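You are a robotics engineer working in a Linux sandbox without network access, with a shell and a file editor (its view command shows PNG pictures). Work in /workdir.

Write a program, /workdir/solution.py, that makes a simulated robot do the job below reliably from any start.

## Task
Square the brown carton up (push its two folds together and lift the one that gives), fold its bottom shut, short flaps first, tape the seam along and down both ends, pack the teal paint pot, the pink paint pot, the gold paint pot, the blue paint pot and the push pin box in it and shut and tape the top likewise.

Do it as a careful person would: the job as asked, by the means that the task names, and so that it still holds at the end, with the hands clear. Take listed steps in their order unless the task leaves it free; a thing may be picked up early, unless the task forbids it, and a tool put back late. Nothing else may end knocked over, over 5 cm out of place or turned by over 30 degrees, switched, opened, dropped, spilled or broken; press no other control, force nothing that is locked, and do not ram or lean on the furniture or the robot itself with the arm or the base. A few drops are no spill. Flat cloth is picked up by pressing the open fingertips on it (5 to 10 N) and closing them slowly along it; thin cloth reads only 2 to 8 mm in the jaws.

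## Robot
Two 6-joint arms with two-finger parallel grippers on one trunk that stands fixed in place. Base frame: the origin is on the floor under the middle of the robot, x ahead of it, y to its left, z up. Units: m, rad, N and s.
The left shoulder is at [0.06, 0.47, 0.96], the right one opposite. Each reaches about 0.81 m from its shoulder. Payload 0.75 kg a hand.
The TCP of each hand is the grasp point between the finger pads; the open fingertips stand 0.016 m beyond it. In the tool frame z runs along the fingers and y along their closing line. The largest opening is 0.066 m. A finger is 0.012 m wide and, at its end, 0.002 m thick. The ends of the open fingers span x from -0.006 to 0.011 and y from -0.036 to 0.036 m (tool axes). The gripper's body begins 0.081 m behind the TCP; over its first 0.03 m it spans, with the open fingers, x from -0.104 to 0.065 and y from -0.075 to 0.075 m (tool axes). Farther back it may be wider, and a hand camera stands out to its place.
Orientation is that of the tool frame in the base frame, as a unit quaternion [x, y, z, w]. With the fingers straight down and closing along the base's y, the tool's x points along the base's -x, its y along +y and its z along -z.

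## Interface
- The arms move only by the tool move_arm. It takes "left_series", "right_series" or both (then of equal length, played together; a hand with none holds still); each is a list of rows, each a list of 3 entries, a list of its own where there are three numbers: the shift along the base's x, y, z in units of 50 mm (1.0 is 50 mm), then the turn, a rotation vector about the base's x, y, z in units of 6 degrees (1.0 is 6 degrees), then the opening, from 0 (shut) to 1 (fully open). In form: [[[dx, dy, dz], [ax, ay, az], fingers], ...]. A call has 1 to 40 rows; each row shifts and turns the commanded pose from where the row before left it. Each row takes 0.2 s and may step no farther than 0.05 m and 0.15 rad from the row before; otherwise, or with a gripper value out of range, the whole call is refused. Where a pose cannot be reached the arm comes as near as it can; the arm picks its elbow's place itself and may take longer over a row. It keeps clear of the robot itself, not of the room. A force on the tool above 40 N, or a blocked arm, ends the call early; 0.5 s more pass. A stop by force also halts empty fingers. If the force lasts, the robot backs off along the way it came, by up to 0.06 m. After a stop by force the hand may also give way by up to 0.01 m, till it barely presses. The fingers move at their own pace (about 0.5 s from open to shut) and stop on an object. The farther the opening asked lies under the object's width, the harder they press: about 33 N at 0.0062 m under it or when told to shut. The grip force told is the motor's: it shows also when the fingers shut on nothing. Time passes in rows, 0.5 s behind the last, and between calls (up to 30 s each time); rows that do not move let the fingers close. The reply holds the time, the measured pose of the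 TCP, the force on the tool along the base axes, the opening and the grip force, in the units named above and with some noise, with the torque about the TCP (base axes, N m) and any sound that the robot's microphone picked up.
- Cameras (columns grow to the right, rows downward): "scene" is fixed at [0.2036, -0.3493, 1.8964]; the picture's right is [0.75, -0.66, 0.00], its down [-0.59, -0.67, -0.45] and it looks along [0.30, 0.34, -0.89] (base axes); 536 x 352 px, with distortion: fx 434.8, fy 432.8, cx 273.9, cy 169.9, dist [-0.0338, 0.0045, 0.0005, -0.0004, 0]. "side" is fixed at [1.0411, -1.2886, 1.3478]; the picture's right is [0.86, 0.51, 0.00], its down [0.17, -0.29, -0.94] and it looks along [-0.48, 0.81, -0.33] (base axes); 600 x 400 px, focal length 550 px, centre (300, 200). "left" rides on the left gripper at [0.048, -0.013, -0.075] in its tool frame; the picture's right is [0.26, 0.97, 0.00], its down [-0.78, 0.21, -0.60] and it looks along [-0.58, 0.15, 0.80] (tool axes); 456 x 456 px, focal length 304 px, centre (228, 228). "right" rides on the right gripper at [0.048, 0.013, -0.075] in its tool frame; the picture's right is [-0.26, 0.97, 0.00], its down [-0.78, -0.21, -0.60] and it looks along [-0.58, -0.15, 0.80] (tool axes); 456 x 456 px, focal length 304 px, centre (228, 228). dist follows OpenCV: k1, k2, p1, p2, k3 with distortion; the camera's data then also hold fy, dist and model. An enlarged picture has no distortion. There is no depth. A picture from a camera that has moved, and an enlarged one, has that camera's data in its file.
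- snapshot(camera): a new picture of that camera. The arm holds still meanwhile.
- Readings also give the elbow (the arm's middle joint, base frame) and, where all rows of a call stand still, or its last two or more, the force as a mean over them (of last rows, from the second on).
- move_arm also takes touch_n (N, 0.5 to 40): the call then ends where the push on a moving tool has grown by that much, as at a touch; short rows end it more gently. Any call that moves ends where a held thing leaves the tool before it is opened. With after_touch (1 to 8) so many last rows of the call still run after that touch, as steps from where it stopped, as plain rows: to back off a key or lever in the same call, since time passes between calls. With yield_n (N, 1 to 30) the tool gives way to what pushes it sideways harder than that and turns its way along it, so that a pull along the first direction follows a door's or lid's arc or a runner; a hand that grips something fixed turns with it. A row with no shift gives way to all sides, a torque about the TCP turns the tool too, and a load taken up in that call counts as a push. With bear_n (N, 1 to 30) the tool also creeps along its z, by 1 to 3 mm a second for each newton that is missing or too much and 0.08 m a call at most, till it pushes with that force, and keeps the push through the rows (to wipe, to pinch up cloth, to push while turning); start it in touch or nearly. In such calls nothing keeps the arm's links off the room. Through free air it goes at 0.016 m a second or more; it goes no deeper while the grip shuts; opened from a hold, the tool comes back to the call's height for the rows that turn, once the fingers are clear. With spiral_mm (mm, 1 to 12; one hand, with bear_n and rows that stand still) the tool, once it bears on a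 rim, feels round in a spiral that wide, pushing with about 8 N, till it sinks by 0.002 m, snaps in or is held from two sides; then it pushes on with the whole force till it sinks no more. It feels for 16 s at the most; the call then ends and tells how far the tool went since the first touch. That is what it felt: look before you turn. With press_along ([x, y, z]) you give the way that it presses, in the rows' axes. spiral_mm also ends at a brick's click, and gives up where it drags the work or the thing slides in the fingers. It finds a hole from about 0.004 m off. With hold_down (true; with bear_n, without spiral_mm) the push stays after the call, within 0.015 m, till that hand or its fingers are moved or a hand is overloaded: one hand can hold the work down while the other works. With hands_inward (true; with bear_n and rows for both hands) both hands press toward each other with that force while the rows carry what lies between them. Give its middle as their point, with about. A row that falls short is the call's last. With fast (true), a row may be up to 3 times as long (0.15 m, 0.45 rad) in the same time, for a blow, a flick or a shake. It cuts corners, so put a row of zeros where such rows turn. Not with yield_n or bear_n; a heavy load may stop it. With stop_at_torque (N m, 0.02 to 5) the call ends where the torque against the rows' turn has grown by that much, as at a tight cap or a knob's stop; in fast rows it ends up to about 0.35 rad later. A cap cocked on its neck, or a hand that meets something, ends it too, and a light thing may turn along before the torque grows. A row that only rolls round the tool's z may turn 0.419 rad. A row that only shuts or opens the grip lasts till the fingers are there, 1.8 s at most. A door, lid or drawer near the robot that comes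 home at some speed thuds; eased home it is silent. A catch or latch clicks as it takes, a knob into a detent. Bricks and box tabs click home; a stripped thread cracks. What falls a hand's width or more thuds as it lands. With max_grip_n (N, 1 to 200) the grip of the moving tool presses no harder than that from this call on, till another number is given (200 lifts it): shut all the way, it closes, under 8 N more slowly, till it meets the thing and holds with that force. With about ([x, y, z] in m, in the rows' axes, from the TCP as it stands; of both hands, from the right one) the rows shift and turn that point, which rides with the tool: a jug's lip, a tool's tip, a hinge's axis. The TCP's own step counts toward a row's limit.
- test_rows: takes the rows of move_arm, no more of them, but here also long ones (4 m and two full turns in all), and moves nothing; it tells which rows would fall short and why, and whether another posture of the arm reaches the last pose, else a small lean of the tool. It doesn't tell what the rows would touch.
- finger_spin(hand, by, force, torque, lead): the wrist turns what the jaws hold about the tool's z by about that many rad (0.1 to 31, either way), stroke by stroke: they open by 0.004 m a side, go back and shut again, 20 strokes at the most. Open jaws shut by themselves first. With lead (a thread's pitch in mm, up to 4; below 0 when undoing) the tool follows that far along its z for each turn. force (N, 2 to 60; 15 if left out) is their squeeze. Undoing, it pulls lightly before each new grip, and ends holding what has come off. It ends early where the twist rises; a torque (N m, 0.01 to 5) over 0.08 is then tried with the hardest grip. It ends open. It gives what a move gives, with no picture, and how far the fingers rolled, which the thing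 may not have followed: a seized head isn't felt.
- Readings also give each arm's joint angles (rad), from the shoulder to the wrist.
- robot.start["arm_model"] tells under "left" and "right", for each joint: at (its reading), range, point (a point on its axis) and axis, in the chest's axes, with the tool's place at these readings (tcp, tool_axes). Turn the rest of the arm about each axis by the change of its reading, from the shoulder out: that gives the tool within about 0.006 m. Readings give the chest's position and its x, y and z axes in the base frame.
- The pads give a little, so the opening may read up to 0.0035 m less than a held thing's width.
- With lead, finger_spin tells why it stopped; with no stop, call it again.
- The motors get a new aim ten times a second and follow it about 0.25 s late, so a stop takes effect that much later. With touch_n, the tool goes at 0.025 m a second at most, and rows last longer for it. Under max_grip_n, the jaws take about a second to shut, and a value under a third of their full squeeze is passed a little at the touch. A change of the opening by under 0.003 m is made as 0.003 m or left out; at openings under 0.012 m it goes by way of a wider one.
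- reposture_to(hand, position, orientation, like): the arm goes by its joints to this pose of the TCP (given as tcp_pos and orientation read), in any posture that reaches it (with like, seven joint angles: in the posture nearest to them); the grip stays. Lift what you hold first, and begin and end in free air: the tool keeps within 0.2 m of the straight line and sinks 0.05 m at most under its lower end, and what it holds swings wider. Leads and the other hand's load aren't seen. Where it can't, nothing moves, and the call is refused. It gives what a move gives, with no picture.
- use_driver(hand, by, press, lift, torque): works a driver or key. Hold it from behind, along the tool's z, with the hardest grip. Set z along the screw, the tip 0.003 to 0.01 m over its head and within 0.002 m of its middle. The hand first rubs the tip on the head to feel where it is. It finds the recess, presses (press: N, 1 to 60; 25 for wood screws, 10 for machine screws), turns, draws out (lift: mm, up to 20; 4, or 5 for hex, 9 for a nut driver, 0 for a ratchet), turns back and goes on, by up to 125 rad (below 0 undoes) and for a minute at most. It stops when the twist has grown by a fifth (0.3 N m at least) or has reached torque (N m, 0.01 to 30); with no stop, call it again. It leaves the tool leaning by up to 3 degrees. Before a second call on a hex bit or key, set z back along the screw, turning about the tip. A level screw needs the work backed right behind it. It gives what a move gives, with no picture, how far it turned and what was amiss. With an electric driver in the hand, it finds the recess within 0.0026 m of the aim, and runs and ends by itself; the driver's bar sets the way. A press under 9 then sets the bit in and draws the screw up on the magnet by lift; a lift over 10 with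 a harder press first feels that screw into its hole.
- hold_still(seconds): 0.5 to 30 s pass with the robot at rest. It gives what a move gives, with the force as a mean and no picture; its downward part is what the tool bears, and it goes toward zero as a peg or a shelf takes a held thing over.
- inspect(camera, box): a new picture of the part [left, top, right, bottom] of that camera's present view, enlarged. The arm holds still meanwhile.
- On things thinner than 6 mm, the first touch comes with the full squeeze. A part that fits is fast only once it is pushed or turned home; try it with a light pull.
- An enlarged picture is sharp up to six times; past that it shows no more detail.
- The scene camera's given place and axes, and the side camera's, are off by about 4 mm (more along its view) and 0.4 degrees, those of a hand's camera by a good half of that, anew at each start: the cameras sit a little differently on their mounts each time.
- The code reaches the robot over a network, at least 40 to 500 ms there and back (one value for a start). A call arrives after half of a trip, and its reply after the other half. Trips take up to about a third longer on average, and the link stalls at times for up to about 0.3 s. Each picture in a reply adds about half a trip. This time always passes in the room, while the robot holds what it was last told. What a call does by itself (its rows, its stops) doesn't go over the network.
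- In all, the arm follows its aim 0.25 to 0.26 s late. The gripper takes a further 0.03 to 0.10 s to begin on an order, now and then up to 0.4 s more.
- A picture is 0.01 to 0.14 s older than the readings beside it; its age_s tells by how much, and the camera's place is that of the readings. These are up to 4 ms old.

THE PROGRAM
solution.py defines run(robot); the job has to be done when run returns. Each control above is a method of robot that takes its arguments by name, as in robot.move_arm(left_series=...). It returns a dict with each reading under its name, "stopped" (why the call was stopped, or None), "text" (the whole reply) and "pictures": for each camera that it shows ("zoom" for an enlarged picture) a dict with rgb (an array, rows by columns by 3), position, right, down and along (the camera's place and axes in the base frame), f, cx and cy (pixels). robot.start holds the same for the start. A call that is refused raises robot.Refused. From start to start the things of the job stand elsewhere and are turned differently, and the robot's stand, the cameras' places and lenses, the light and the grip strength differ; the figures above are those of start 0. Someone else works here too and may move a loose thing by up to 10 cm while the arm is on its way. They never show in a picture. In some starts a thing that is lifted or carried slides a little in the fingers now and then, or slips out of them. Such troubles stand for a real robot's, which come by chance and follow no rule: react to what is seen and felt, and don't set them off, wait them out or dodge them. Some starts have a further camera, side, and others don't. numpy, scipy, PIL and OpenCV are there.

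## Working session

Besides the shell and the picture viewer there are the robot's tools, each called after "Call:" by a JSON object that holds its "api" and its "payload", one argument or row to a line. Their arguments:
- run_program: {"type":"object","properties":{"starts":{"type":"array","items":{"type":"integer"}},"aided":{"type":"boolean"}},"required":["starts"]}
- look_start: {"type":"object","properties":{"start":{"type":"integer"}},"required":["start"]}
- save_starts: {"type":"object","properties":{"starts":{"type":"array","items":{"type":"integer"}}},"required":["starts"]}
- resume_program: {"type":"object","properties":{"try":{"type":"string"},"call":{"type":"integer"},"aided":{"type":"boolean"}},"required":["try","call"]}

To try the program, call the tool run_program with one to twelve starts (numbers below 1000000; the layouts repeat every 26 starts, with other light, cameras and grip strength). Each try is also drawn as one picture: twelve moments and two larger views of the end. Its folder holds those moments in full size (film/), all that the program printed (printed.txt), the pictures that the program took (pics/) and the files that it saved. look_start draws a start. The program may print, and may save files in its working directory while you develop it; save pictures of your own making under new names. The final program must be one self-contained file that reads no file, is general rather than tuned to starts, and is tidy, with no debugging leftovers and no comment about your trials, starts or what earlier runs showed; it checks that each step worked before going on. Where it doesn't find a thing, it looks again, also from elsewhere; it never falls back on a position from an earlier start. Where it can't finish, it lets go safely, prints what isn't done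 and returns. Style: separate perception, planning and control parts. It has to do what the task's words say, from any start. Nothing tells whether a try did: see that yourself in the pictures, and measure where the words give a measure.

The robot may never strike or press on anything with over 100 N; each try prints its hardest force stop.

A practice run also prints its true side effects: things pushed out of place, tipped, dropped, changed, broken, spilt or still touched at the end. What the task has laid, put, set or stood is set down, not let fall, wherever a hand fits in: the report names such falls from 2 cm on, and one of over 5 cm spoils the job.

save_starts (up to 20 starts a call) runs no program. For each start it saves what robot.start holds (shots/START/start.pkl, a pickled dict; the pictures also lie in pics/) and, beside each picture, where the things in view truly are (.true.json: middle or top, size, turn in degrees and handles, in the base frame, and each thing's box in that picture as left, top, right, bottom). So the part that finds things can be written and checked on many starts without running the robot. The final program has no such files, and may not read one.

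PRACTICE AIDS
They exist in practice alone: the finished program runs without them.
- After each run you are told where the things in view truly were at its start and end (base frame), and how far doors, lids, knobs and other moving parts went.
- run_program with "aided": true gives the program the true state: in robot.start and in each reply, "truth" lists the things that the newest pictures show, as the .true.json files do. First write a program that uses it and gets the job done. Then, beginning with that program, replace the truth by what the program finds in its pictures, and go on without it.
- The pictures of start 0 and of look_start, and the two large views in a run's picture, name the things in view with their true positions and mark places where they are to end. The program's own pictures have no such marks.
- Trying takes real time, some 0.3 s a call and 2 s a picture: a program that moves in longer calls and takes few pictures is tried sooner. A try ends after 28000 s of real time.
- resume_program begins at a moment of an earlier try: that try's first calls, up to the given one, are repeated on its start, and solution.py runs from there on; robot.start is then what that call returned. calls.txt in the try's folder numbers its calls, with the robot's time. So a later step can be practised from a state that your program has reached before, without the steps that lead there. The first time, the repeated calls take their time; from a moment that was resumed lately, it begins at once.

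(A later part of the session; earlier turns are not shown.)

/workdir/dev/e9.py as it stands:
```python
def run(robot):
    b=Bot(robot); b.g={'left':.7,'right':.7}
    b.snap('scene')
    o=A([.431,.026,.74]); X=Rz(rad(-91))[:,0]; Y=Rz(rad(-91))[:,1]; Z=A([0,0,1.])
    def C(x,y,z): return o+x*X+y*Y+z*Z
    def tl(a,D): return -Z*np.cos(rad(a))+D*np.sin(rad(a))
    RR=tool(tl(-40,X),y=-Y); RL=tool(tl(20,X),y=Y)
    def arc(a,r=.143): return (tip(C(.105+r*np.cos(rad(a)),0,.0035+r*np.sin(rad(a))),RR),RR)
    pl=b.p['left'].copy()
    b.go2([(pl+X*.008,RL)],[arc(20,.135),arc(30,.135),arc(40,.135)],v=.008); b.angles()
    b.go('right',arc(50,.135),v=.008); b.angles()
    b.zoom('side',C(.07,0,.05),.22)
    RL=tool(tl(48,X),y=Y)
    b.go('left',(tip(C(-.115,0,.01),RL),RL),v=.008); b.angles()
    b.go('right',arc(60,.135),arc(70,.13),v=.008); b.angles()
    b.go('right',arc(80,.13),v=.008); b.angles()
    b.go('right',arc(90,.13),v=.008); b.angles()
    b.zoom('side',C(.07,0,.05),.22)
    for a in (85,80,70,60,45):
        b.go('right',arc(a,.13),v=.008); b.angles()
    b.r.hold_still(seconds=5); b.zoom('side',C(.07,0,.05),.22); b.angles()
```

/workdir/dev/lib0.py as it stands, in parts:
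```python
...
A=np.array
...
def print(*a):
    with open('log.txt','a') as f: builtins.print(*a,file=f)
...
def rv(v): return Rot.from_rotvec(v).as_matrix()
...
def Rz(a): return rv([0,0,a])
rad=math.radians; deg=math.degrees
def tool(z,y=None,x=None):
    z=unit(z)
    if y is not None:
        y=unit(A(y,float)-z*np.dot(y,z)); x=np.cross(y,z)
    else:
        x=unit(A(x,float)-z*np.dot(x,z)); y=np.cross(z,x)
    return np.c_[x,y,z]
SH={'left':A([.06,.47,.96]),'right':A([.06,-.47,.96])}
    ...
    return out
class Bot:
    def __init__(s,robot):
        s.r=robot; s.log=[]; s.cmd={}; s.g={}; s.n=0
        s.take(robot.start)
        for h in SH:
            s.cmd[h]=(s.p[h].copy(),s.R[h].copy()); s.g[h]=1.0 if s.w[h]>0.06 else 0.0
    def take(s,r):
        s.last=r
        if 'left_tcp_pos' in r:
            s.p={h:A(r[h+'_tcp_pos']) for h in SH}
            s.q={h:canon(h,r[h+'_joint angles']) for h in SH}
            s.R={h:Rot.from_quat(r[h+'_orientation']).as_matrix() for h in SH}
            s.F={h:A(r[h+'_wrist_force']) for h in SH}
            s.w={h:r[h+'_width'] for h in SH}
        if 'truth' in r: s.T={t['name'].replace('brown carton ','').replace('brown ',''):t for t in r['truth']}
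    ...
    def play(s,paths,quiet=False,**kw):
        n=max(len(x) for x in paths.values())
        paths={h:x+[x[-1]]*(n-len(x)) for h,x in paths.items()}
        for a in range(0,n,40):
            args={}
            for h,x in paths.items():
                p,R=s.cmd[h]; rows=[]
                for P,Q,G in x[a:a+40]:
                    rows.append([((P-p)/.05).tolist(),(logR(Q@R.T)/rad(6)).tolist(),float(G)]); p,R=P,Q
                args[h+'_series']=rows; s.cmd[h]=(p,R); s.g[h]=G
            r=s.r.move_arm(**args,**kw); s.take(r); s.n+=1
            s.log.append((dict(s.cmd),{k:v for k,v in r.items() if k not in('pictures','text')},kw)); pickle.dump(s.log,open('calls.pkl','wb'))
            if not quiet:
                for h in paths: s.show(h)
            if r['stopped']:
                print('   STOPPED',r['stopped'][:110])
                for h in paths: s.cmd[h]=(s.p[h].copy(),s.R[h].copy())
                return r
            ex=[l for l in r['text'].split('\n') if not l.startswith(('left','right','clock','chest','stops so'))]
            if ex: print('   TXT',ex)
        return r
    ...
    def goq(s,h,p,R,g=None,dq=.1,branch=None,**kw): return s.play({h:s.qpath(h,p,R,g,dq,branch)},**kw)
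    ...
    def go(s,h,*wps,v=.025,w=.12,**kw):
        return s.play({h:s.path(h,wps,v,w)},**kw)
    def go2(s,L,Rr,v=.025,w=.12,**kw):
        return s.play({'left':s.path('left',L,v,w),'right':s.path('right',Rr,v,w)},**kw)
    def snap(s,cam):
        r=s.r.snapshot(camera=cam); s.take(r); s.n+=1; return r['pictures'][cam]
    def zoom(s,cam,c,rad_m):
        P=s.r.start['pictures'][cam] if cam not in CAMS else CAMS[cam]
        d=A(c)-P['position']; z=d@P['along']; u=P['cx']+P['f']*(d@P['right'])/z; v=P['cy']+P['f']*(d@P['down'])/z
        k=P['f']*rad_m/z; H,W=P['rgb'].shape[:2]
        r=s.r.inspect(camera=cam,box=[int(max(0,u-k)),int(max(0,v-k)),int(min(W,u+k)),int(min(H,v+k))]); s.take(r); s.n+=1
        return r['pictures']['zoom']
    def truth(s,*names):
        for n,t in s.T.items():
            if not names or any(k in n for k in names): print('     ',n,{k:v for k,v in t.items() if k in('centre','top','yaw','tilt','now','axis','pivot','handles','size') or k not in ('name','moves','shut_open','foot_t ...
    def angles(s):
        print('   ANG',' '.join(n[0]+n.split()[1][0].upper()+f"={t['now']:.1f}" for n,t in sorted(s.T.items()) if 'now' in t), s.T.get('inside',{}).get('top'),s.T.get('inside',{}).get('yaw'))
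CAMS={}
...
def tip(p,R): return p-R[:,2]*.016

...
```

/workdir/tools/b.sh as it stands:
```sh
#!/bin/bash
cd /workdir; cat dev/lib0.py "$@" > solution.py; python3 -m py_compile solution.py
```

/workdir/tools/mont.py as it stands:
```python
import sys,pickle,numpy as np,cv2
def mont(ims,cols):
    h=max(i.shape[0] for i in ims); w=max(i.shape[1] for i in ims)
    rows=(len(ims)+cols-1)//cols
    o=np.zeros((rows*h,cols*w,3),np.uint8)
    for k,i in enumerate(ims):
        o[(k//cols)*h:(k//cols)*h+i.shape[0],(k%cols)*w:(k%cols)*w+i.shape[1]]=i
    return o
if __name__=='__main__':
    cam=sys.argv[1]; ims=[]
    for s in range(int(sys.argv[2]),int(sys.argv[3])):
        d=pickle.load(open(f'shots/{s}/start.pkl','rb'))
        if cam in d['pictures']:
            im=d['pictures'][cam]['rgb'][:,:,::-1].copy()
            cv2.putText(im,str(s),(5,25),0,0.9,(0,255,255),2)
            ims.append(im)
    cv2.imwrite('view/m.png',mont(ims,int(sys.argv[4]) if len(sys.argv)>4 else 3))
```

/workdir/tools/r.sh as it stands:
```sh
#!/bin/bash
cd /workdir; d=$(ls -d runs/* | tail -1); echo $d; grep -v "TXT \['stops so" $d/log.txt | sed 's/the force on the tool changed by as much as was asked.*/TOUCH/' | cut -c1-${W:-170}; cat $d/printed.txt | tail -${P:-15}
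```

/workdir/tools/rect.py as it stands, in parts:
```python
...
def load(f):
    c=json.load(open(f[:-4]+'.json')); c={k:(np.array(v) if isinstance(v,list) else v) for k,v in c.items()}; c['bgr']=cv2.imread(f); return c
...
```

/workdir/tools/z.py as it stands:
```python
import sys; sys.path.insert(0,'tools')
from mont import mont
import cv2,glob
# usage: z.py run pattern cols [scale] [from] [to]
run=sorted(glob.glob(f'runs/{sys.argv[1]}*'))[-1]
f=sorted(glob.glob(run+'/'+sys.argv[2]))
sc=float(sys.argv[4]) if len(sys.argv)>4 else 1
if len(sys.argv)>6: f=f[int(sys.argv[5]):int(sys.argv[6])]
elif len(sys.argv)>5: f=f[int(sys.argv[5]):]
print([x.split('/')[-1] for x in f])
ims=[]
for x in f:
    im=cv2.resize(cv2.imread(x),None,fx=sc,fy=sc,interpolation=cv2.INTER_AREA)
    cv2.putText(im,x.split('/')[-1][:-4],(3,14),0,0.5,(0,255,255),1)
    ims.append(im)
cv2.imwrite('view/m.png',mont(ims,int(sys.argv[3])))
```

View /workdir/view/m.png

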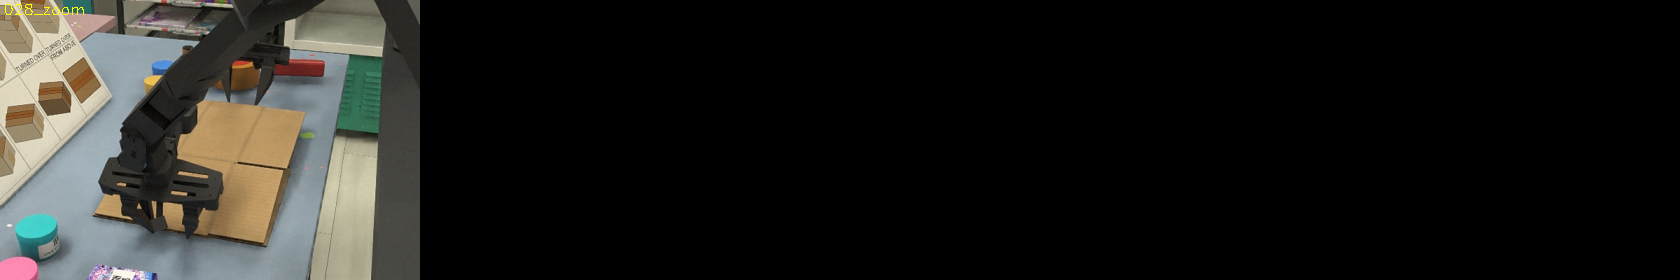

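```bash
cd /workdir && python3 - <<'E'
s=open('dev/lib0.py').read()
s=s.replace('''class Bot:
    def __init__(s,robot):
        s.r=robot; s.log=[]; s.cmd={}; s.g={}; s.n=0
        s.take(robot.start)
        for h in SH:
            s.cmd[h]=(s.p[h].copy(),s.R[h].copy()); s.g[h]=1.0 if s.w[h]>0.06 else 0.0
''','''class Count:
    def __init__(s,r,b): s._r=r; s._b=b; s.start=r.start
    def __getattr__(s,n):
        f=getattr(s._r,n)
        def g(**kw):
            s._b.n+=1; r=f(**kw); s._b.take(r); return r
        return g
class Bot:
    def __init__(s,robot,resume=None):
        s.r=Count(robot,s); s.log=[]; s.cmd={}; s.g={}; s.n=0; s.mem={}
        s.take(robot.start)
        if resume:
            import glob
            L=pickle.load(open(glob.glob(f'/workdir/runs/{resume[0]}*/calls.pkl')[0],'rb')); s.n=resume[1]
            s.log=[x for x in L if len(x)<4 or x[3]<=s.n]; x=s.log[-1]; s.take(x[1]); s.take(robot.start); s.cmd=dict(x[0])
            s.g=dict(x[4]) if len(x)>4 else {h:s.w[h]/.066 for h in SH}
            if len(x)>5: s.mem=x[5]; s.hold=s.mem.get('hold')
            st=pickle.load(open('/workdir/shots/%d/start.pkl'%resume[2],'rb'))
            for c in ('scene','side'): CAMS[c]=st['pictures'][c]
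            return
        for h in SH:
            s.cmd[h]=(s.p[h].copy(),s.R[h].copy()); s.g[h]=1.0 if s.w[h]>0.06 else 0.0
''')
s=s.replace('''r=s.r.move_arm(**args,**kw); s.take(r); s.n+=1
            s.log.append((dict(s.cmd),{k:v for k,v in r.items() if k not in('pictures','text')},kw)); pickle.dump(s.log,open('calls.pkl','wb'))
''','''r=s.r.move_arm(**args,**kw)
''')
s=s.replace('''            if r['stopped']:
                print('   STOPPED',r['stopped'][:110])
                for h in paths: s.cmd[h]=(s.p[h].copy(),s.R[h].copy())
                return r
''','''            if r['stopped']:
                print('   STOPPED',r['stopped'][:110])
                for h in paths: s.cmd[h]=(s.p[h].copy(),s.R[h].copy())
            s.log.append((dict(s.cmd),{k:v for k,v in r.items() if k not in('pictures','text')},kw,s.n,dict(s.g),dict(s.mem))); pickle.dump(s.log,open('calls.pkl','wb'))
            if r['stopped']: return r
''')
s=s.replace("s.take(r); s.n+=1;","").replace("; s.take(r); s.n+=1","")
open('dev/lib0.py','w').write(s)
E
grep -n "n+=1" dev/lib0.py; sed -i "s/b=Bot(robot); b.g=.*/b=Bot(robot,('018',22,20))/" dev/e9.py; tools/b.sh dev/e9.py; python3 - <<'E'
import pickle,glob
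L=pickle.load(open(glob.glob('/workdir/runs/018*/calls.pkl')[0],'rb'))
for x in L:
    if x[1]['stopped']: print(x[1]['stopped'])
E
```

```text
60:            s._b.n+=1; r=f(**kw); s._b.take(r); return r
128:            n+=1
stopped in row 7 (left hand): the force on the tool changed by as much as was asked; the commanded pose now lies on the row's line, as far along as the tool got
stopped in row 5 (right hand): the force on the tool changed by as much as was asked; the commanded pose now lies on the row's line, as far along as the tool got
stopped in row 3 (left hand): the force on the tool passed its limit at 42 N (the readings are from after the stop); the commanded pose is now the measured one
```

Call:
{"api": "resume_program", "payload": {
  "try": "018_start20",
  "call": 22,
  "aided": true
}}

```text
start 20: the program ran to its end; ended at 57 s after 16 calls; force stops 0; side effects: kit carton is still touched; kit carton right is still touched; kit carton back is still touched; kit carton left is still touched; kit pins is still touched; picture: runs/020_start20/film.png
truly, at the start (base frame, m): brown carton middle [0.43, 0.025, 0.742], turned -90.0 degrees; teal paint pot middle [0.59, 0.215, 0.76], turned -79.0 degrees; brown carton inside top [0.388, 0.025, 0.818], turned -90.0 degrees; pink paint pot middle [0.57, 0.3, 0.76], turned -76.0 degrees; gold paint pot middle [0.605, -0.285, 0.76], turned -99.0 degrees; blue paint pot middle [0.62, -0.37, 0.76], turned -103.0 degrees; push pin box middle [0.45, 0.28, 0.757], turned -87.0 degrees; brown carton back bottom flap middle [0.344, -0.125, 0.751], turned to 0.0 degrees (shut 90.0, open 0.0); brown carton back wall middle [0.43, -0.125, 0.751], turned to 178.0 degrees (shut 90.0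, open 0.0); brown carton front bottom flap middle [0.344, 0.025, 0.742], turned to 0.0 degrees (shut 90.0, open 0.0); brown carton left bottom flap middle [0.348, 0.055, 0.748], turned to 0.0 degrees (shut 90.0, open 0.0); brown carton back top flap middle [0.516, -0.125, 0.751], turned to 0.0 degrees (shut 90.0, open 0.0); brown carton left wall middle [0.43, 0.055, 0.748], turned to 2.0 degrees (shut 90.0, open 0.0); brown carton front top flap middle [0.516, 0.025, 0.742], turned to 0.0 degrees (shut 90.0, open 0.0); brown carton left top flap middle [0.512, 0.055, 0.748], turned to 0.0 degrees (shut 90.0, open 0.0); red tape gun middle [0.442, -0.421, 0.769], turned 10.0 degrees
truly, at the end (base frame, m): brown carton middle [0.44, 0.043, 0.751], turned -93.0 degrees; teal paint pot middle [0.59, 0.215, 0.76], turned -79.0 degrees; brown carton inside top [0.397, 0.038, 0.827], turned -93.0 degrees; pink paint pot middle [0.57, 0.3, 0.76], turned -76.0 degrees; gold paint pot middle [0.605, -0.285, 0.76], turned -99.0 degrees; blue paint pot middle [0.62, -0.37, 0.76], turned -103.0 degrees; push pin box middle [0.451, 0.284, 0.757], turned -86.0 degrees; brown carton left wall middle [0.442, 0.09, 0.81], turned to 43.8 degrees (shut 90.0, open 0.0); brown carton right wall middle [0.432, -0.121, 0.789], turned to 43.8 degrees (shut 90.0, open 0.0); brown carton left top flap middle [0.524, 0.086, 0.81], turned to 0.0 degrees (shut 90.0, open 0.0); brown carton back wall middle [0.434, -0.074, 0.849], turned to 136.2 degrees (shut 90.0, open 0.0); brown carton right top flap middle [0.515, -0.125, 0.789], turned to -0.0 degrees (shut 90.0, open 0.0); brown carton left bottom flap middle [0.359, 0.094, 0.81], turned to 0.0 degrees (shut 90.0, open 0.0); brown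 carton right bottom flap middle [0.35, -0.118, 0.789], turned to -0.0 degrees (shut 90.0, open 0.0); brown carton back top flap middle [0.521, -0.078, 0.849], turned to 0.0 degrees (shut 90.0, open 0.0); brown carton front top flap middle [0.526, 0.039, 0.751], turned to 0.1 degrees (shut 90.0, open 0.0)
truly, parts that move: brown carton back bottom flap turns from 90 (shut) to 0 (open) degrees: 0 at the start, 0 to 0 on the way, 0 at the end; brown carton back wall turns from 90 (shut) to 0 (open) degrees: 178 at the start, 90.4 to 178 on the way, 136.2 at the end; brown carton front bottom flap turns from 90 (shut) to 0 (open) degrees: 0 at the start, 0 to 0 on the way, 0 at the end; brown carton left bottom flap turns from 90 (shut) to 0 (open) degrees: 0 at the start, 0 to 0 on the way, 0 at the end; brown carton back top flap turns from 90 (shut) to 0 (open) degrees: 0 at the start, 0 to 0 on the way, 0 at the end; brown carton left wall turns from 90 (shut) to 0 (open) degrees: 2 at the start, 2 to 89.6 on the way, 43.8 at the end; brown carton front top flap turns from 90 (shut) to 0 (open) degrees: 0 at the start, 0 to 0.1 on the way, 0.1 at the end; brown carton left top flap turns from 90 (shut) to 0 (open) degrees: 0 at the start, 0 to 0 on the way, 0 at the end
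```

```bash
cd /workdir && tools/r.sh | sed 's/ANG.*lW/lW/'; python3 tools/z.py 020 'pics/*zoom.png' 4 0.7
```

```text
runs/020_start20
#24 l p 436 140 757 e 2 10 0 | 1 0 0 F -10 13 7 w 45.8
#24 r p 439 -220 832 e 11 -28 -10 | -1 1 -3 F -3 -13 -0 w 46.0
   lW=28.9 rB=-0.0 rT=-0.0 rW=28.9 [0.388, 0.029, 0.819] -91.0
#25 r p 445 -206 854 e 18 -30 -5 | -1 -0 -3 F -1 -15 3 w 46.0
   lW=38.7 rB=-0.0 rT=-0.0 rW=38.7 [0.389, 0.029, 0.819] -91.0
#27 l p 441 157 765 e 8 4 4 | 0 -1 1 F 1 4 6 w 46.2
   lW=44.1 rB=-0.0 rT=-0.0 rW=44.1 [0.395, 0.036, 0.827] -93.0
#28 r p 443 -151 891 e 15 -18 13 | 1 -1 -2 F -7 -17 19 w 46.7
   lW=65.0 rB=-0.0 rT=-0.0 rW=65.0 [0.397, 0.038, 0.827] -92.0
#29 r p 444 -121 905 e 16 -9 21 | 2 -2 -2 F -6 -12 18 w 46.2
   lW=78.4 rB=-0.0 rT=-0.0 rW=78.4 [0.397, 0.037, 0.827] -92.0
#30 r p 445 -94 912 e 16 -5 26 | 2 -2 -2 F -3 -7 17 w 45.8
   lW=89.5 rB=-0.0 rT=-0.0 rW=89.5 [0.397, 0.037, 0.828] -92.0
#32 r p 445 -98 911 e 16 3 25 | 2 -2 -2 F 4 -0 18 w 45.6
   lW=88.3 rB=-0.0 rT=-0.0 rW=88.3 [0.398, 0.036, 0.828] -92.0
#33 r p 444 -111 908 e 16 1 24 | 2 -2 -2 F 5 -2 16 w 45.8
   lW=82.8 rB=-0.0 rT=-0.0 rW=82.8 [0.398, 0.036, 0.828] -92.0
#34 r p 444 -139 898 e 15 -5 20 | 1 -2 -2 F 0 -6 18 w 46.2
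   lW=71.2 rB=-0.0 rT=-0.0 rW=71.2 [0.398, 0.037, 0.827] -92.0
#35 r p 443 -164 883 e 15 -10 14 | 1 -2 -2 F 0 -8 14 w 46.0
   lW=59.5 rB=-0.0 rT=-0.0 rW=59.5 [0.398, 0.037, 0.827] -92.0
#36 r p 442 -192 856 e 15 -10 8 | -0 -1 -2 F 4 -6 8 w 45.6
   lW=44.5 rB=-0.0 rT=-0.0 rW=44.5 [0.397, 0.038, 0.827] -92.0
   lW=43.8 rB=-0.0 rT=-0.0 rW=43.8 [0.397, 0.038, 0.827] -93.0
['029_zoom.png', '033_zoom.png', '039_zoom.png', '049_zoom.png']
```

View /workdir/view/m.png

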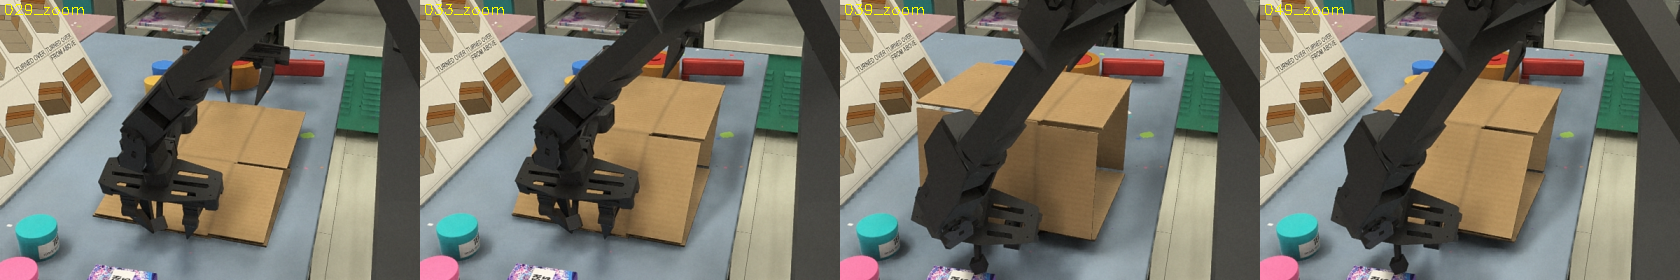

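```bash
cd /workdir && cat > dev/e9.py <<'E'
def run(robot):
    b=Bot(robot,('020',30,20))
    b.snap('scene')
    o=A([.439,.036,.74]); X=Rz(rad(-92))[:,0]; Y=Rz(rad(-92))[:,1]; Z=A([0,0,1.])
    def C(x,y,z): return o+x*X+y*Y+z*Z
    RR=b.cmd['right'][1]
    p=b.p['right'].copy()
    b.go('right',(p+Z*.0+X*.004,),v=.004); b.angles()
    b.go('right',(p+Z*.01+X*.03,),v=.004); b.angles()
    b.go('right',(p+X*.06,),v=.004); b.angles()
    b.go('right',(p+X*.1-Z*.02,),v=.004); b.angles()
    b.go('left',(b.p['left']-X*.02+Z*.03,),v=.004); b.angles()
    for i in range(3): b.r.hold_still(seconds=10); b.angles()
    b.zoom('side',C(.07,0,.05),.22); b.angles()
E
tools/b.sh dev/e9.py
```

```text
(no output)
```

Call:
{"api": "resume_program", "payload": {
  "try": "020_start20",
  "call": 30,
  "aided": true
}}

```text
start 20: the program ran to its end; ended at 89 s after 10 calls; force stops 0; side effects: none; picture: runs/021_start20/film.png
truly, at the start (base frame, m): brown carton middle [0.43, 0.025, 0.742], turned -90.0 degrees; teal paint pot middle [0.59, 0.215, 0.76], turned -79.0 degrees; brown carton inside top [0.388, 0.025, 0.818], turned -90.0 degrees; pink paint pot middle [0.57, 0.3, 0.76], turned -76.0 degrees; gold paint pot middle [0.605, -0.285, 0.76], turned -99.0 degrees; blue paint pot middle [0.62, -0.37, 0.76], turned -103.0 degrees; push pin box middle [0.45, 0.28, 0.757], turned -87.0 degrees; brown carton back bottom flap middle [0.344, -0.125, 0.751], turned to 0.0 degrees (shut 90.0, open 0.0); brown carton back wall middle [0.43, -0.125, 0.751], turned to 178.0 degrees (shut 90.0, open 0.0); brown carton front bottom flap middle [0.344, 0.025, 0.742], turned to 0.0 degrees (shut 90.0, open 0.0); brown carton left bottom flap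 middle [0.348, 0.055, 0.748], turned to 0.0 degrees (shut 90.0, open 0.0); brown carton back top flap middle [0.516, -0.125, 0.751], turned to 0.0 degrees (shut 90.0, open 0.0); brown carton left wall middle [0.43, 0.055, 0.748], turned to 2.0 degrees (shut 90.0, open 0.0); brown carton front top flap middle [0.516, 0.025, 0.742], turned to 0.0 degrees (shut 90.0, open 0.0); brown carton left top flap middle [0.512, 0.055, 0.748], turned to 0.0 degrees (shut 90.0, open 0.0); red tape gun middle [0.442, -0.421, 0.769], turned 10.0 degrees
truly, at the end (base frame, m): brown carton middle [0.442, 0.039, 0.742], turned -91.0 degrees; teal paint pot middle [0.59, 0.215, 0.76], turned -79.0 degrees; brown carton inside top [0.4, 0.04, 0.818], turned -91.0 degrees; pink paint pot middle [0.57, 0.3, 0.76], turned -76.0 degrees; gold paint pot middle [0.605, -0.285, 0.76], turned -99.0 degrees; blue paint pot middle [0.62, -0.37, 0.76], turned -103.0 degrees; push pin box middle [0.447, 0.281, 0.757], turned -88.0 degrees; brown carton left wall middle [0.442, 0.083, 0.788], turned to 34.3 degrees (shut 90.0, open 0.0); brown carton right wall middle [0.439, -0.129, 0.784], turned to 34.3 degrees (shut 90.0, open 0.0); brown carton back wall middle [0.44, -0.085, 0.83], turned to 145.7 degrees (shut 90.0, open 0.0); brown carton left top flap middle [0.525, 0.082, 0.788], turned to 0.0 degrees (shut 90.0, open 0.0); brown carton left bottom flap middle [0.36, 0.085, 0.788], turned to 0.0 degrees (shut 90.0, open 0.0); brown carton right bottom flap middle [0.357, -0.128, 0.784], turned to -0.0 degrees (shut 90.0, open 0.0); brown carton right top flap middle [0.522, -0.13, 0.784], turned to -0.0 degrees (shut 90.0, open 0.0); brown carton back bottom flap middle [0.353, -0.083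, 0.83], turned to 0.0 degrees (shut 90.0, open 0.0); brown carton back top flap middle [0.526, -0.086, 0.83], turned to 0.0 degrees (shut 90.0, open 0.0)
truly, parts that move: brown carton back bottom flap turns from 90 (shut) to 0 (open) degrees: 0 at the start, 0 to 0 on the way, 0 at the end; brown carton back wall turns from 90 (shut) to 0 (open) degrees: 178 at the start, 90.4 to 178 on the way, 145.7 at the end; brown carton front bottom flap turns from 90 (shut) to 0 (open) degrees: 0 at the start, 0 to 0 on the way, 0 at the end; brown carton left bottom flap turns from 90 (shut) to 0 (open) degrees: 0 at the start, 0 to 0 on the way, 0 at the end; brown carton back top flap turns from 90 (shut) to 0 (open) degrees: 0 at the start, 0 to 0 on the way, 0 at the end; brown carton left wall turns from 90 (shut) to 0 (open) degrees: 2 at the start, 2 to 89.6 on the way, 34.3 at the end; brown carton front top flap turns from 90 (shut) to 0 (open) degrees: 0 at the start, 0 to 0.3 on the way, 0.3 at the end; brown carton left top flap turns from 90 (shut) to 0 (open) degrees: 0 at the start, 0 to 0 on the way, 0 at the end
```

```bash
cd /workdir && tools/r.sh | sed 's/ANG.*lW/lW/'; python3 tools/z.py 021 'pics/*zoom.png' 4 0.7
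```

```text
runs/021_start20
#32 r p 445 -99 910 e 0 -1 -1 | -0 -0 0 F -8 -5 1 w 46.0
   lW=87.8 rB=-0.0 rT=-0.0 rW=87.8 [0.398, 0.035, 0.828] -92.0
#33 r p 446 -123 912 e 2 1 -9 | -1 1 0 F 9 4 -3 w 46.0
   lW=73.7 rB=-0.0 rT=-0.0 rW=73.7 [0.399, 0.033, 0.827] -91.0
#34 r p 444 -151 904 e 1 3 -8 | -1 1 0 F 7 4 -2 w 46.0
   lW=34.6 rB=-0.0 rW=34.6 [0.399, 0.033, 0.827] -91.0
#35 r p 443 -190 884 e 1 3 -8 | -1 1 0 F 8 4 -3 w 46.0
   lW=34.5 rB=-0.0 rT=-0.0 rW=34.5 [0.399, 0.033, 0.827] -91.0
#36 l p 442 172 790 e -0 -4 -6 | 0 1 0 F 6 -3 -7 w 46.0
   lW=34.3 rB=-0.0 rT=-0.0 rW=34.3 [0.4, 0.04, 0.818] -91.0
   lW=34.3 rB=-0.0 rT=-0.0 rW=34.3 [0.4, 0.04, 0.818] -91.0
   lW=34.3 rB=-0.0 rT=-0.0 rW=34.3 [0.4, 0.04, 0.818] -91.0
   lW=34.3 rB=-0.0 rT=-0.0 rW=34.3 [0.4, 0.04, 0.818] -91.0
   lW=34.3 rB=-0.0 rT=-0.0 rW=34.3 [0.4, 0.04, 0.818] -91.0
['055_zoom.png']
```

```bash
cd /workdir && cat > dev/e9.py <<'E'
def run(robot):
    b=Bot(robot,('020',25,20))
    b.snap('scene')
    o=A([.431,.028,.74]); X=Rz(rad(-91))[:,0]; Y=Rz(rad(-91))[:,1]; Z=A([0,0,1.])
    def C(x,y,z): return o+x*X+y*Y+z*Z
    def tl(a,D): return -Z*np.cos(rad(a))+D*np.sin(rad(a))
    RR=b.cmd['right'][1]
    def arc(a,r=.143,dx=0): return (tip(C(.105+dx+r*np.cos(rad(a)),0,.0035+r*np.sin(rad(a))),RR),RR)
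    RL=tool(tl(38,X),y=Y)
    pl=b.cmd['left'][0]-X*.008-Z*.002
    b.go2([(pl,RL)],[arc(55,.14),arc(62,.142)],v=.005); b.angles()
    b.go('right',arc(70,.145,.005),v=.005); b.angles()
    b.go('left',(pl-X*.03+Z*.05,),(pl-X*.16+Z*.2,),v=.02); b.angles()
    for a in (80,90,100,110,120,130):
        b.go('right',arc(a,.148,.008),v=.005); b.angles()
    b.zoom('side',C(.0,0,.05),.22)
    for a in (120,110,100):
        b.go('right',arc(a,.16,.008),v=.005); b.angles()
    b.go('right',arc(95,.2),v=.005); b.angles()
    b.r.hold_still(seconds=10); b.angles()
    b.zoom('side',C(.0,0,.05),.22); b.angles()
E
tools/b.sh dev/e9.py
```

```text
(no output)
```

Call:
{"api": "resume_program", "payload": {
  "try": "020_start20",
  "call": 25,
  "aided": true
}}

```text
start 20: the program ran to its end; ended at 76 s after 17 calls; force stops 0; side effects: none; picture: runs/022_start20/film.png
truly, at the start (base frame, m): brown carton middle [0.43, 0.025, 0.742], turned -90.0 degrees; teal paint pot middle [0.59, 0.215, 0.76], turned -79.0 degrees; brown carton inside top [0.388, 0.025, 0.818], turned -90.0 degrees; pink paint pot middle [0.57, 0.3, 0.76], turned -76.0 degrees; gold paint pot middle [0.605, -0.285, 0.76], turned -99.0 degrees; blue paint pot middle [0.62, -0.37, 0.76], turned -103.0 degrees; push pin box middle [0.45, 0.28, 0.757], turned -87.0 degrees; brown carton back bottom flap middle [0.344, -0.125, 0.751], turned to 0.0 degrees (shut 90.0, open 0.0); brown carton back wall middle [0.43, -0.125, 0.751], turned to 178.0 degrees (shut 90.0, open 0.0); brown carton front bottom flap middle [0.344, 0.025, 0.742], turned to 0.0 degrees (shut 90.0, open 0.0); brown carton left bottom flap middle [0.348, 0.055, 0.748], turned to 0.0 degrees (shut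 90.0, open 0.0); brown carton back top flap middle [0.516, -0.125, 0.751], turned to 0.0 degrees (shut 90.0, open 0.0); brown carton left wall middle [0.43, 0.055, 0.748], turned to 2.0 degrees (shut 90.0, open 0.0); brown carton front top flap middle [0.516, 0.025, 0.742], turned to 0.0 degrees (shut 90.0, open 0.0); brown carton left top flap middle [0.512, 0.055, 0.748], turned to 0.0 degrees (shut 90.0, open 0.0); red tape gun middle [0.442, -0.421, 0.769], turned 10.0 degrees
truly, at the end (base frame, m): brown carton middle [0.44, 0.119, 0.742], turned -90.0 degrees; teal paint pot middle [0.59, 0.215, 0.76], turned -80.0 degrees; brown carton inside top [0.398, 0.12, 0.818], turned -90.0 degrees; pink paint pot middle [0.57, 0.3, 0.76], turned -76.0 degrees; gold paint pot middle [0.605, -0.285, 0.76], turned -99.0 degrees; blue paint pot middle [0.62, -0.37, 0.76], turned -103.0 degrees; push pin box middle [0.45, 0.28, 0.757], turned -87.0 degrees; brown carton back wall middle [0.439, -0.025, 0.787], turned to 164.1 degrees (shut 90.0, open 0.0); brown carton back bottom flap middle [0.353, -0.024, 0.787], turned to 0.0 degrees (shut 90.0, open 0.0); brown carton back top flap middle [0.525, -0.025, 0.787], turned to 0.1 degrees (shut 90.0, open 0.0); brown carton right bottom flap middle [0.356, -0.058, 0.763], turned to 1.0 degrees (shut 90.0, open 0.0); brown carton left wall middle [0.44, 0.153, 0.766], turned to 15.9 degrees (shut 90.0, open 0.0); brown carton left top flap middle [0.522, 0.153, 0.766], turned to -0.0 degrees (shut 90.0, open 0.0); brown carton left bottom flap middle [0.357, 0.153, 0.766], turned to 0.0 degrees (shut 90.0, open 0.0); brown carton front bottom flap middle [0.353, 0.12, 0.742], turned to 0.8 degrees (shut 90.0, open 0.0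); brown carton front top flap middle [0.526, 0.119, 0.742], turned to 1.0 degrees (shut 90.0, open 0.0)
truly, parts that move: brown carton back bottom flap turns from 90 (shut) to 0 (open) degrees: 0 at the start, 0 to 0 on the way, 0 at the end; brown carton back wall turns from 90 (shut) to 0 (open) degrees: 178 at the start, 118.8 to 178 on the way, 164.1 at the end; brown carton front bottom flap turns from 90 (shut) to 0 (open) degrees: 0 at the start, 0 to 0.8 on the way, 0.8 at the end; brown carton left bottom flap turns from 90 (shut) to 0 (open) degrees: 0 at the start, 0 to 0 on the way, 0 at the end; brown carton back top flap turns from 90 (shut) to 0 (open) degrees: 0 at the start, 0 to 0.1 on the way, 0.1 at the end; brown carton left wall turns from 90 (shut) to 0 (open) degrees: 2 at the start, 2 to 61.2 on the way, 15.9 at the end; brown carton front top flap turns from 90 (shut) to 0 (open) degrees: 0 at the start, 0 to 1 on the way, 1 at the end; brown carton left top flap turns from 90 (shut) to 0 (open) degrees: 0 at the start, 0 to 0 on the way, -0 at the end
```

```bash
cd /workdir && tools/r.sh | sed 's/ANG.*lW/lW/'; python3 tools/z.py 022 'pics/*zoom.png' 4 0.7
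```

```text
runs/022_start20
#27 l p 442 149 755 e 7 12 0 | 1 -0 1 F -1 9 5 w 46.5
#27 r p 446 -177 881 e 18 -23 -1 | -0 -0 -3 F -3 -12 7 w 46.0
   lW=53.9 rB=-0.0 rT=-0.0 rW=53.9 [0.393, 0.032, 0.821] -92.0
#28 r p 446 -162 892 e 18 -20 -1 | -0 -0 -3 F 1 -8 3 w 45.8
   lW=61.2 rB=-0.0 rT=-0.0 rW=61.2 [0.393, 0.032, 0.821] -92.0
#29 l p 437 294 948 e -1 -3 -6 | -0 1 0 F 0 -0 -4 w 46.0
   lW=15.9 rB=1.0 rT=0.7 rW=15.9 [0.398, 0.12, 0.818] -90.0
#30 r p 430 -124 900 e 2 -3 -2 | -0 -0 -0 F -6 -5 0 w 46.0
   lW=15.9 rB=1.0 rT=0.7 rW=15.9 [0.398, 0.12, 0.818] -90.0
#31 r p 430 -100 902 e 1 -4 -2 | -1 0 0 F -6 -5 0 w 46.0
   lW=15.9 rB=1.0 rT=0.7 rW=15.9 [0.398, 0.12, 0.818] -90.0
#32 r p 431 -74 898 e 2 -4 -3 | -1 0 0 F -7 -6 1 w 46.0
   lW=15.9 rB=1.0 rT=0.7 rW=15.9 [0.398, 0.12, 0.818] -90.0
#33 r p 432 -49 892 e 2 -4 -3 | -1 0 -0 F -7 -7 0 w 46.0
   lW=15.9 rB=1.0 rT=0.7 rW=15.9 [0.398, 0.12, 0.818] -90.0
#34 r p 433 -25 880 e 3 -4 -4 | -1 -0 0 F -6 -7 2 w 46.0
   lW=15.9 rB=1.0 rT=0.7 rW=15.9 [0.398, 0.12, 0.818] -90.0
#35 r p 433 -5 864 e 2 -5 -5 | -1 0 0 F -8 -6 1 w 46.0
   lW=15.9 rB=1.0 rT=0.7 rW=15.9 [0.398, 0.12, 0.818] -90.0
#37 r p 430 -13 880 e 0 2 -14 | -1 0 1 F 7 7 -3 w 46.0
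   lW=15.9 rB=1.0 rT=0.7 rW=15.9 [0.398, 0.12, 0.818] -90.0
#38 r p 432 -38 893 e 2 2 -13 | -1 1 0 F 7 6 -2 w 46.0
   lW=15.9 rB=1.0 rT=0.7 rW=15.9 [0.398, 0.12, 0.818] -90.0
#39 r p 432 -64 901 e 3 3 -12 | -1 1 0 F 8 6 -2 w 46.0
   lW=15.9 rB=1.0 rT=0.7 rW=15.9 [0.398, 0.12, 0.818] -90.0
#40 r p 428 -68 938 e -1 2 -17 | -2 1 1 F -0 1 -5 w 46.0
   lW=15.9 rB=1.0 rT=0.7 rW=15.9 [0.398, 0.12, 0.818] -90.0
   lW=15.9 rB=1.0 rT=0.7 rW=15.9 [0.398, 0.12, 0.818] -90.0
   lW=15.9 rB=1.0 rT=0.7 rW=15.9 [0.398, 0.12, 0.818] -90.0
['046_zoom.png', '054_zoom.png']
```

View /workdir/view/m.png

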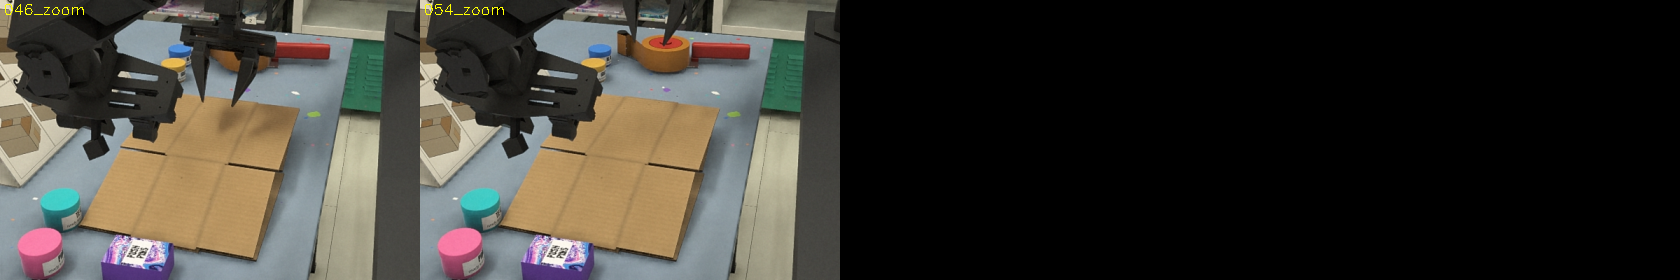

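```bash
cd /workdir && cat > dev/e9.py <<'E'
def run(robot):
    b=Bot(robot,('020',30,20))
    b.snap('scene')
    o=A([.439,.036,.74]); X=Rz(rad(-92))[:,0]; Y=Rz(rad(-92))[:,1]; Z=A([0,0,1.])
    def C(x,y,z): return o+x*X+y*Y+z*Z
    def tl(a,D): return -Z*np.cos(rad(a))+D*np.sin(rad(a))
    RR=b.cmd['right'][1]
    def arc(a,r=.143,dx=0): return (tip(C(.105+dx+r*np.cos(rad(a)),-.008,.0035+r*np.sin(rad(a))),RR),RR)
    pl=b.cmd['left'][0]
    b.go('left',(pl-X*.015+Z*.01,),(pl-X*.05+Z*.05,),(pl-X*.2+Z*.25,),v=.01); b.angles()
    for a in (95,100,110,120,130):
        b.go('right',arc(a,.14,.0),v=.005); b.angles()
    b.zoom('side',C(.0,0,.05),.22)
    for a in (120,110,100,90,80):
        b.go('right',arc(a,.145,.0),v=.005); b.angles()
    b.go('right',arc(80,.2),v=.005); b.angles()
    b.r.hold_still(seconds=10); b.angles()
    b.zoom('side',C(.0,0,.05),.22); b.angles()
E
tools/b.sh dev/e9.py
```

```text
(no output)
```

Call:
{"api": "resume_program", "payload": {
  "try": "020_start20",
  "call": 30,
  "aided": true
}}

```text
start 20: the program ran to its end; ended at 84 s after 16 calls; force stops 0; side effects: none; picture: runs/023_start20/film.png
truly, at the start (base frame, m): brown carton middle [0.43, 0.025, 0.742], turned -90.0 degrees; teal paint pot middle [0.59, 0.215, 0.76], turned -79.0 degrees; brown carton inside top [0.388, 0.025, 0.818], turned -90.0 degrees; pink paint pot middle [0.57, 0.3, 0.76], turned -76.0 degrees; gold paint pot middle [0.605, -0.285, 0.76], turned -99.0 degrees; blue paint pot middle [0.62, -0.37, 0.76], turned -103.0 degrees; push pin box middle [0.45, 0.28, 0.757], turned -87.0 degrees; brown carton back bottom flap middle [0.344, -0.125, 0.751], turned to 0.0 degrees (shut 90.0, open 0.0); brown carton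 back wall middle [0.43, -0.125, 0.751], turned to 178.0 degrees (shut 90.0, open 0.0); brown carton front bottom flap middle [0.344, 0.025, 0.742], turned to 0.0 degrees (shut 90.0, open 0.0); brown carton left bottom flap middle [0.348, 0.055, 0.748], turned to 0.0 degrees (shut 90.0, open 0.0); brown carton back top flap middle [0.516, -0.125, 0.751], turned to 0.0 degrees (shut 90.0, open 0.0); brown carton left wall middle [0.43, 0.055, 0.748], turned to 2.0 degrees (shut 90.0, open 0.0); brown carton front top flap middle [0.516, 0.025, 0.742], turned to 0.0 degrees (shut 90.0, open 0.0); brown carton left top flap middle [0.512, 0.055, 0.748], turned to 0.0 degrees (shut 90.0, open 0.0); red tape gun middle [0.442, -0.421, 0.769], turned 10.0 degrees
truly, at the end (base frame, m): brown carton middle [0.431, 0.148, 0.742], turned -93.0 degrees; teal paint pot middle [0.59, 0.215, 0.76], turned -79.0 degrees; brown carton inside top [0.389, 0.15, 0.818], turned -93.0 degrees; pink paint pot middle [0.57, 0.3, 0.76], turned -76.0 degrees; gold paint pot middle [0.605, -0.285, 0.76], turned -99.0 degrees; blue paint pot middle [0.62, -0.37, 0.76], turned -103.0 degrees; push pin box middle [0.446, 0.286, 0.757], turned -87.0 degrees; brown carton back wall middle [0.426, 0.023, 0.828], turned to 146.5 degrees (shut 90.0, open 0.0); brown carton right wall middle [0.424, -0.021, 0.784], turned to 33.5 degrees (shut 90.0, open 0.0); brown carton back top flap middle [0.512, 0.019, 0.828], turned to 0.0 degrees (shut 90.0, open 0.0); brown carton back bottom flap middle [0.34, 0.027, 0.828], turned to 0.0 degrees (shut 90.0, open 0.0); brown carton right top flap middle [0.506, -0.024, 0.783], turned to -0.0 degrees (shut 90.0, open 0.0); brown carton right bottom flap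 middle [0.342, -0.017, 0.783], turned to -0.0 degrees (shut 90.0, open 0.0); brown carton left wall middle [0.433, 0.191, 0.787], turned to 33.5 degrees (shut 90.0, open 0.0); brown carton left top flap middle [0.516, 0.187, 0.787], turned to 0.0 degrees (shut 90.0, open 0.0); brown carton left bottom flap middle [0.351, 0.195, 0.787], turned to 0.0 degrees (shut 90.0, open 0.0)
truly, parts that move: brown carton back bottom flap turns from 90 (shut) to 0 (open) degrees: 0 at the start, 0 to 0 on the way, 0 at the end; brown carton back wall turns from 90 (shut) to 0 (open) degrees: 178 at the start, 90.4 to 178 on the way, 146.5 at the end; brown carton front bottom flap turns from 90 (shut) to 0 (open) degrees: 0 at the start, 0 to 0.3 on the way, 0.3 at the end; brown carton left bottom flap turns from 90 (shut) to 0 (open) degrees: 0 at the start, 0 to 0 on the way, 0 at the end; brown carton back top flap turns from 90 (shut) to 0 (open) degrees: 0 at the start, 0 to 0 on the way, 0 at the end; brown carton left wall turns from 90 (shut) to 0 (open) degrees: 2 at the start, 2 to 89.6 on the way, 33.5 at the end; brown carton front top flap turns from 90 (shut) to 0 (open) degrees: 0 at the start, 0 to 0.1 on the way, 0.1 at the end; brown carton left top flap turns from 90 (shut) to 0 (open) degrees: 0 at the start, 0 to 0 on the way, 0 at the end
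```

```bash
cd /workdir && tools/r.sh | sed 's/ANG.*lW/lW/'; python3 tools/z.py 023 'pics/*zoom.png' 4 0.7
```

```text
runs/023_start20
#32 l p 442 348 1006 e 1 -5 -4 | -1 1 0 F -0 0 -5 w 46.0
   lW=84.5 rB=-0.0 rT=-0.0 rW=84.5 None None
#33 r p 432 -68 898 e 5 -2 3 | -0 -1 -0 F 1 0 1 w 46.0
   lW=56.8 rB=-0.0 rT=-0.0 rW=56.8 [0.39, 0.138, 0.818] -92.0
#34 r p 429 -60 890 e 1 -5 -3 | -1 0 -0 F -6 -7 1 w 46.0
   lW=35.4 rB=-0.0 rT=-0.0 rW=35.4 [0.389, 0.149, 0.818] -92.0
#35 r p 430 -36 884 e 1 -5 -3 | -1 0 -0 F -7 -6 0 w 46.0
   lW=35.4 rB=-0.0 rT=-0.0 rW=35.4 [0.389, 0.149, 0.818] -92.0
#36 r p 430 -14 872 e 1 -5 -5 | -1 0 0 F -6 -7 1 w 46.0
   lW=35.4 rB=-0.0 rT=-0.0 rW=35.4 [0.389, 0.149, 0.818] -92.0
#37 r p 432 5 857 e 1 -6 -6 | -1 0 0 F -7 -8 1 w 46.0
   lW=34.6 rB=-0.0 rT=-0.0 rW=34.6 [0.389, 0.149, 0.818] -93.0
#39 r p 428 -6 867 e -2 1 -14 | -1 1 0 F 8 8 -3 w 46.0
   lW=33.5 rB=-0.0 rT=-0.0 rW=33.5 [0.389, 0.15, 0.818] -93.0
#40 r p 429 -28 879 e 0 1 -13 | -1 1 0 F 8 8 -2 w 46.0
   lW=33.5 rB=-0.0 rT=-0.0 rW=33.5 [0.389, 0.15, 0.818] -93.0
#41 r p 428 -52 886 e -0 2 -13 | -1 0 0 F 7 6 -1 w 46.0
   lW=33.5 rB=-0.0 rT=-0.0 rW=33.5 [0.389, 0.15, 0.818] -93.0
#42 r p 428 -77 890 e 1 2 -10 | -1 1 0 F 7 6 -2 w 46.0
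   lW=33.5 rB=-0.0 rT=-0.0 rW=33.5 [0.389, 0.15, 0.818] -93.0
#43 r p 428 -103 890 e 1 2 -9 | -1 1 0 F 7 6 -2 w 46.0
   lW=33.5 rB=-0.0 rT=-0.0 rW=33.5 [0.389, 0.15, 0.818] -93.0
#44 r p 425 -113 938 e -1 1 -15 | -1 1 1 F -1 0 -5 w 46.0
   lW=33.5 rB=-0.0 rT=-0.0 rW=33.5 [0.389, 0.15, 0.818] -93.0
   lW=33.5 rB=-0.0 rT=-0.0 rW=33.5 [0.389, 0.15, 0.818] -93.0
   lW=33.5 rB=-0.0 rT=-0.0 rW=33.5 [0.389, 0.15, 0.818] -93.0
['051_zoom.png', '063_zoom.png']
```

View /workdir/view/m.png

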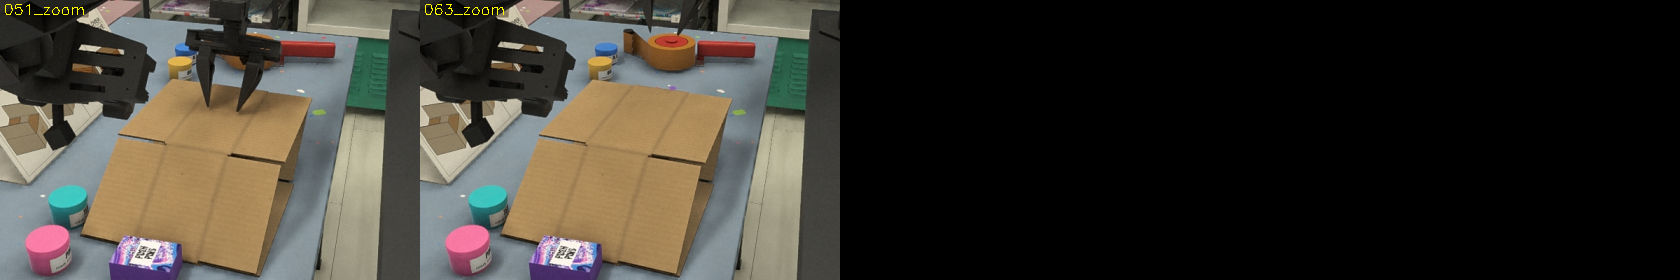

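```bash
cd /workdir && tail -2 runs/021*/calls.txt; cat > dev/e10.py <<'E'
def run(robot):
    b=Bot(robot,('021',40,20))
    b.snap('scene')
    o=A([.442,.039,.74]); X=Rz(rad(-91))[:,0]; Y=Rz(rad(-91))[:,1]; Z=A([0,0,1.])
    def C(x,y,z): return o+x*X+y*Y+z*Z
    b.go('left',(b.p['left']+Z*.2-X*.08,),quiet=True)
    g=rad(35); h=.09
    R0=tool(Y*np.cos(g)-X*np.sin(g),y=Z)
    if R0[:,0]@X<0: R0=R0@Rz(np.pi)
    def Rt(phi): return rv(-X*rad(phi))@R0
    p0=C(.08,-.097,h)
    R=Rt(20)
    b.go('right',(b.p['right']+Z*.12,None,1),quiet=True)
    b.goq('right',p0-R[:,2]*.07+Z*.1,R)
    b.go('right',(p0-Y*.06+X*.03+Z*.01,R),(p0+Z*.004,R),v=.01); b.angles()
    b.zoom('side',C(.07,-.05,.05),.22)
    b.go('right',(None,None,0)); b.angles()
    def pose(phi):
        f=rad(phi); piv=C(.08,.124-.215*(1-np.cos(f))**.8,0); hh=h+.025*np.sin(f)
        return (piv+rv(-X*f)@(-.221*Y+hh*Z),Rt(max(phi,20)))
    for a in (15,30,45,60,75,90):
        b.go('right',pose(a-7),pose(a),v=.015); b.angles()
        if a%30==0: b.zoom('side',C(.07,0,.1),.25)
    b.go('right',(None,None,1)); b.angles()
    b.zoom('side',C(.07,0,.1),.25); b.truth('carton','wall')
E
tools/b.sh dev/e10.py
```

```text
39 88.8 s hold_still
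40 89.1 s inspect
```

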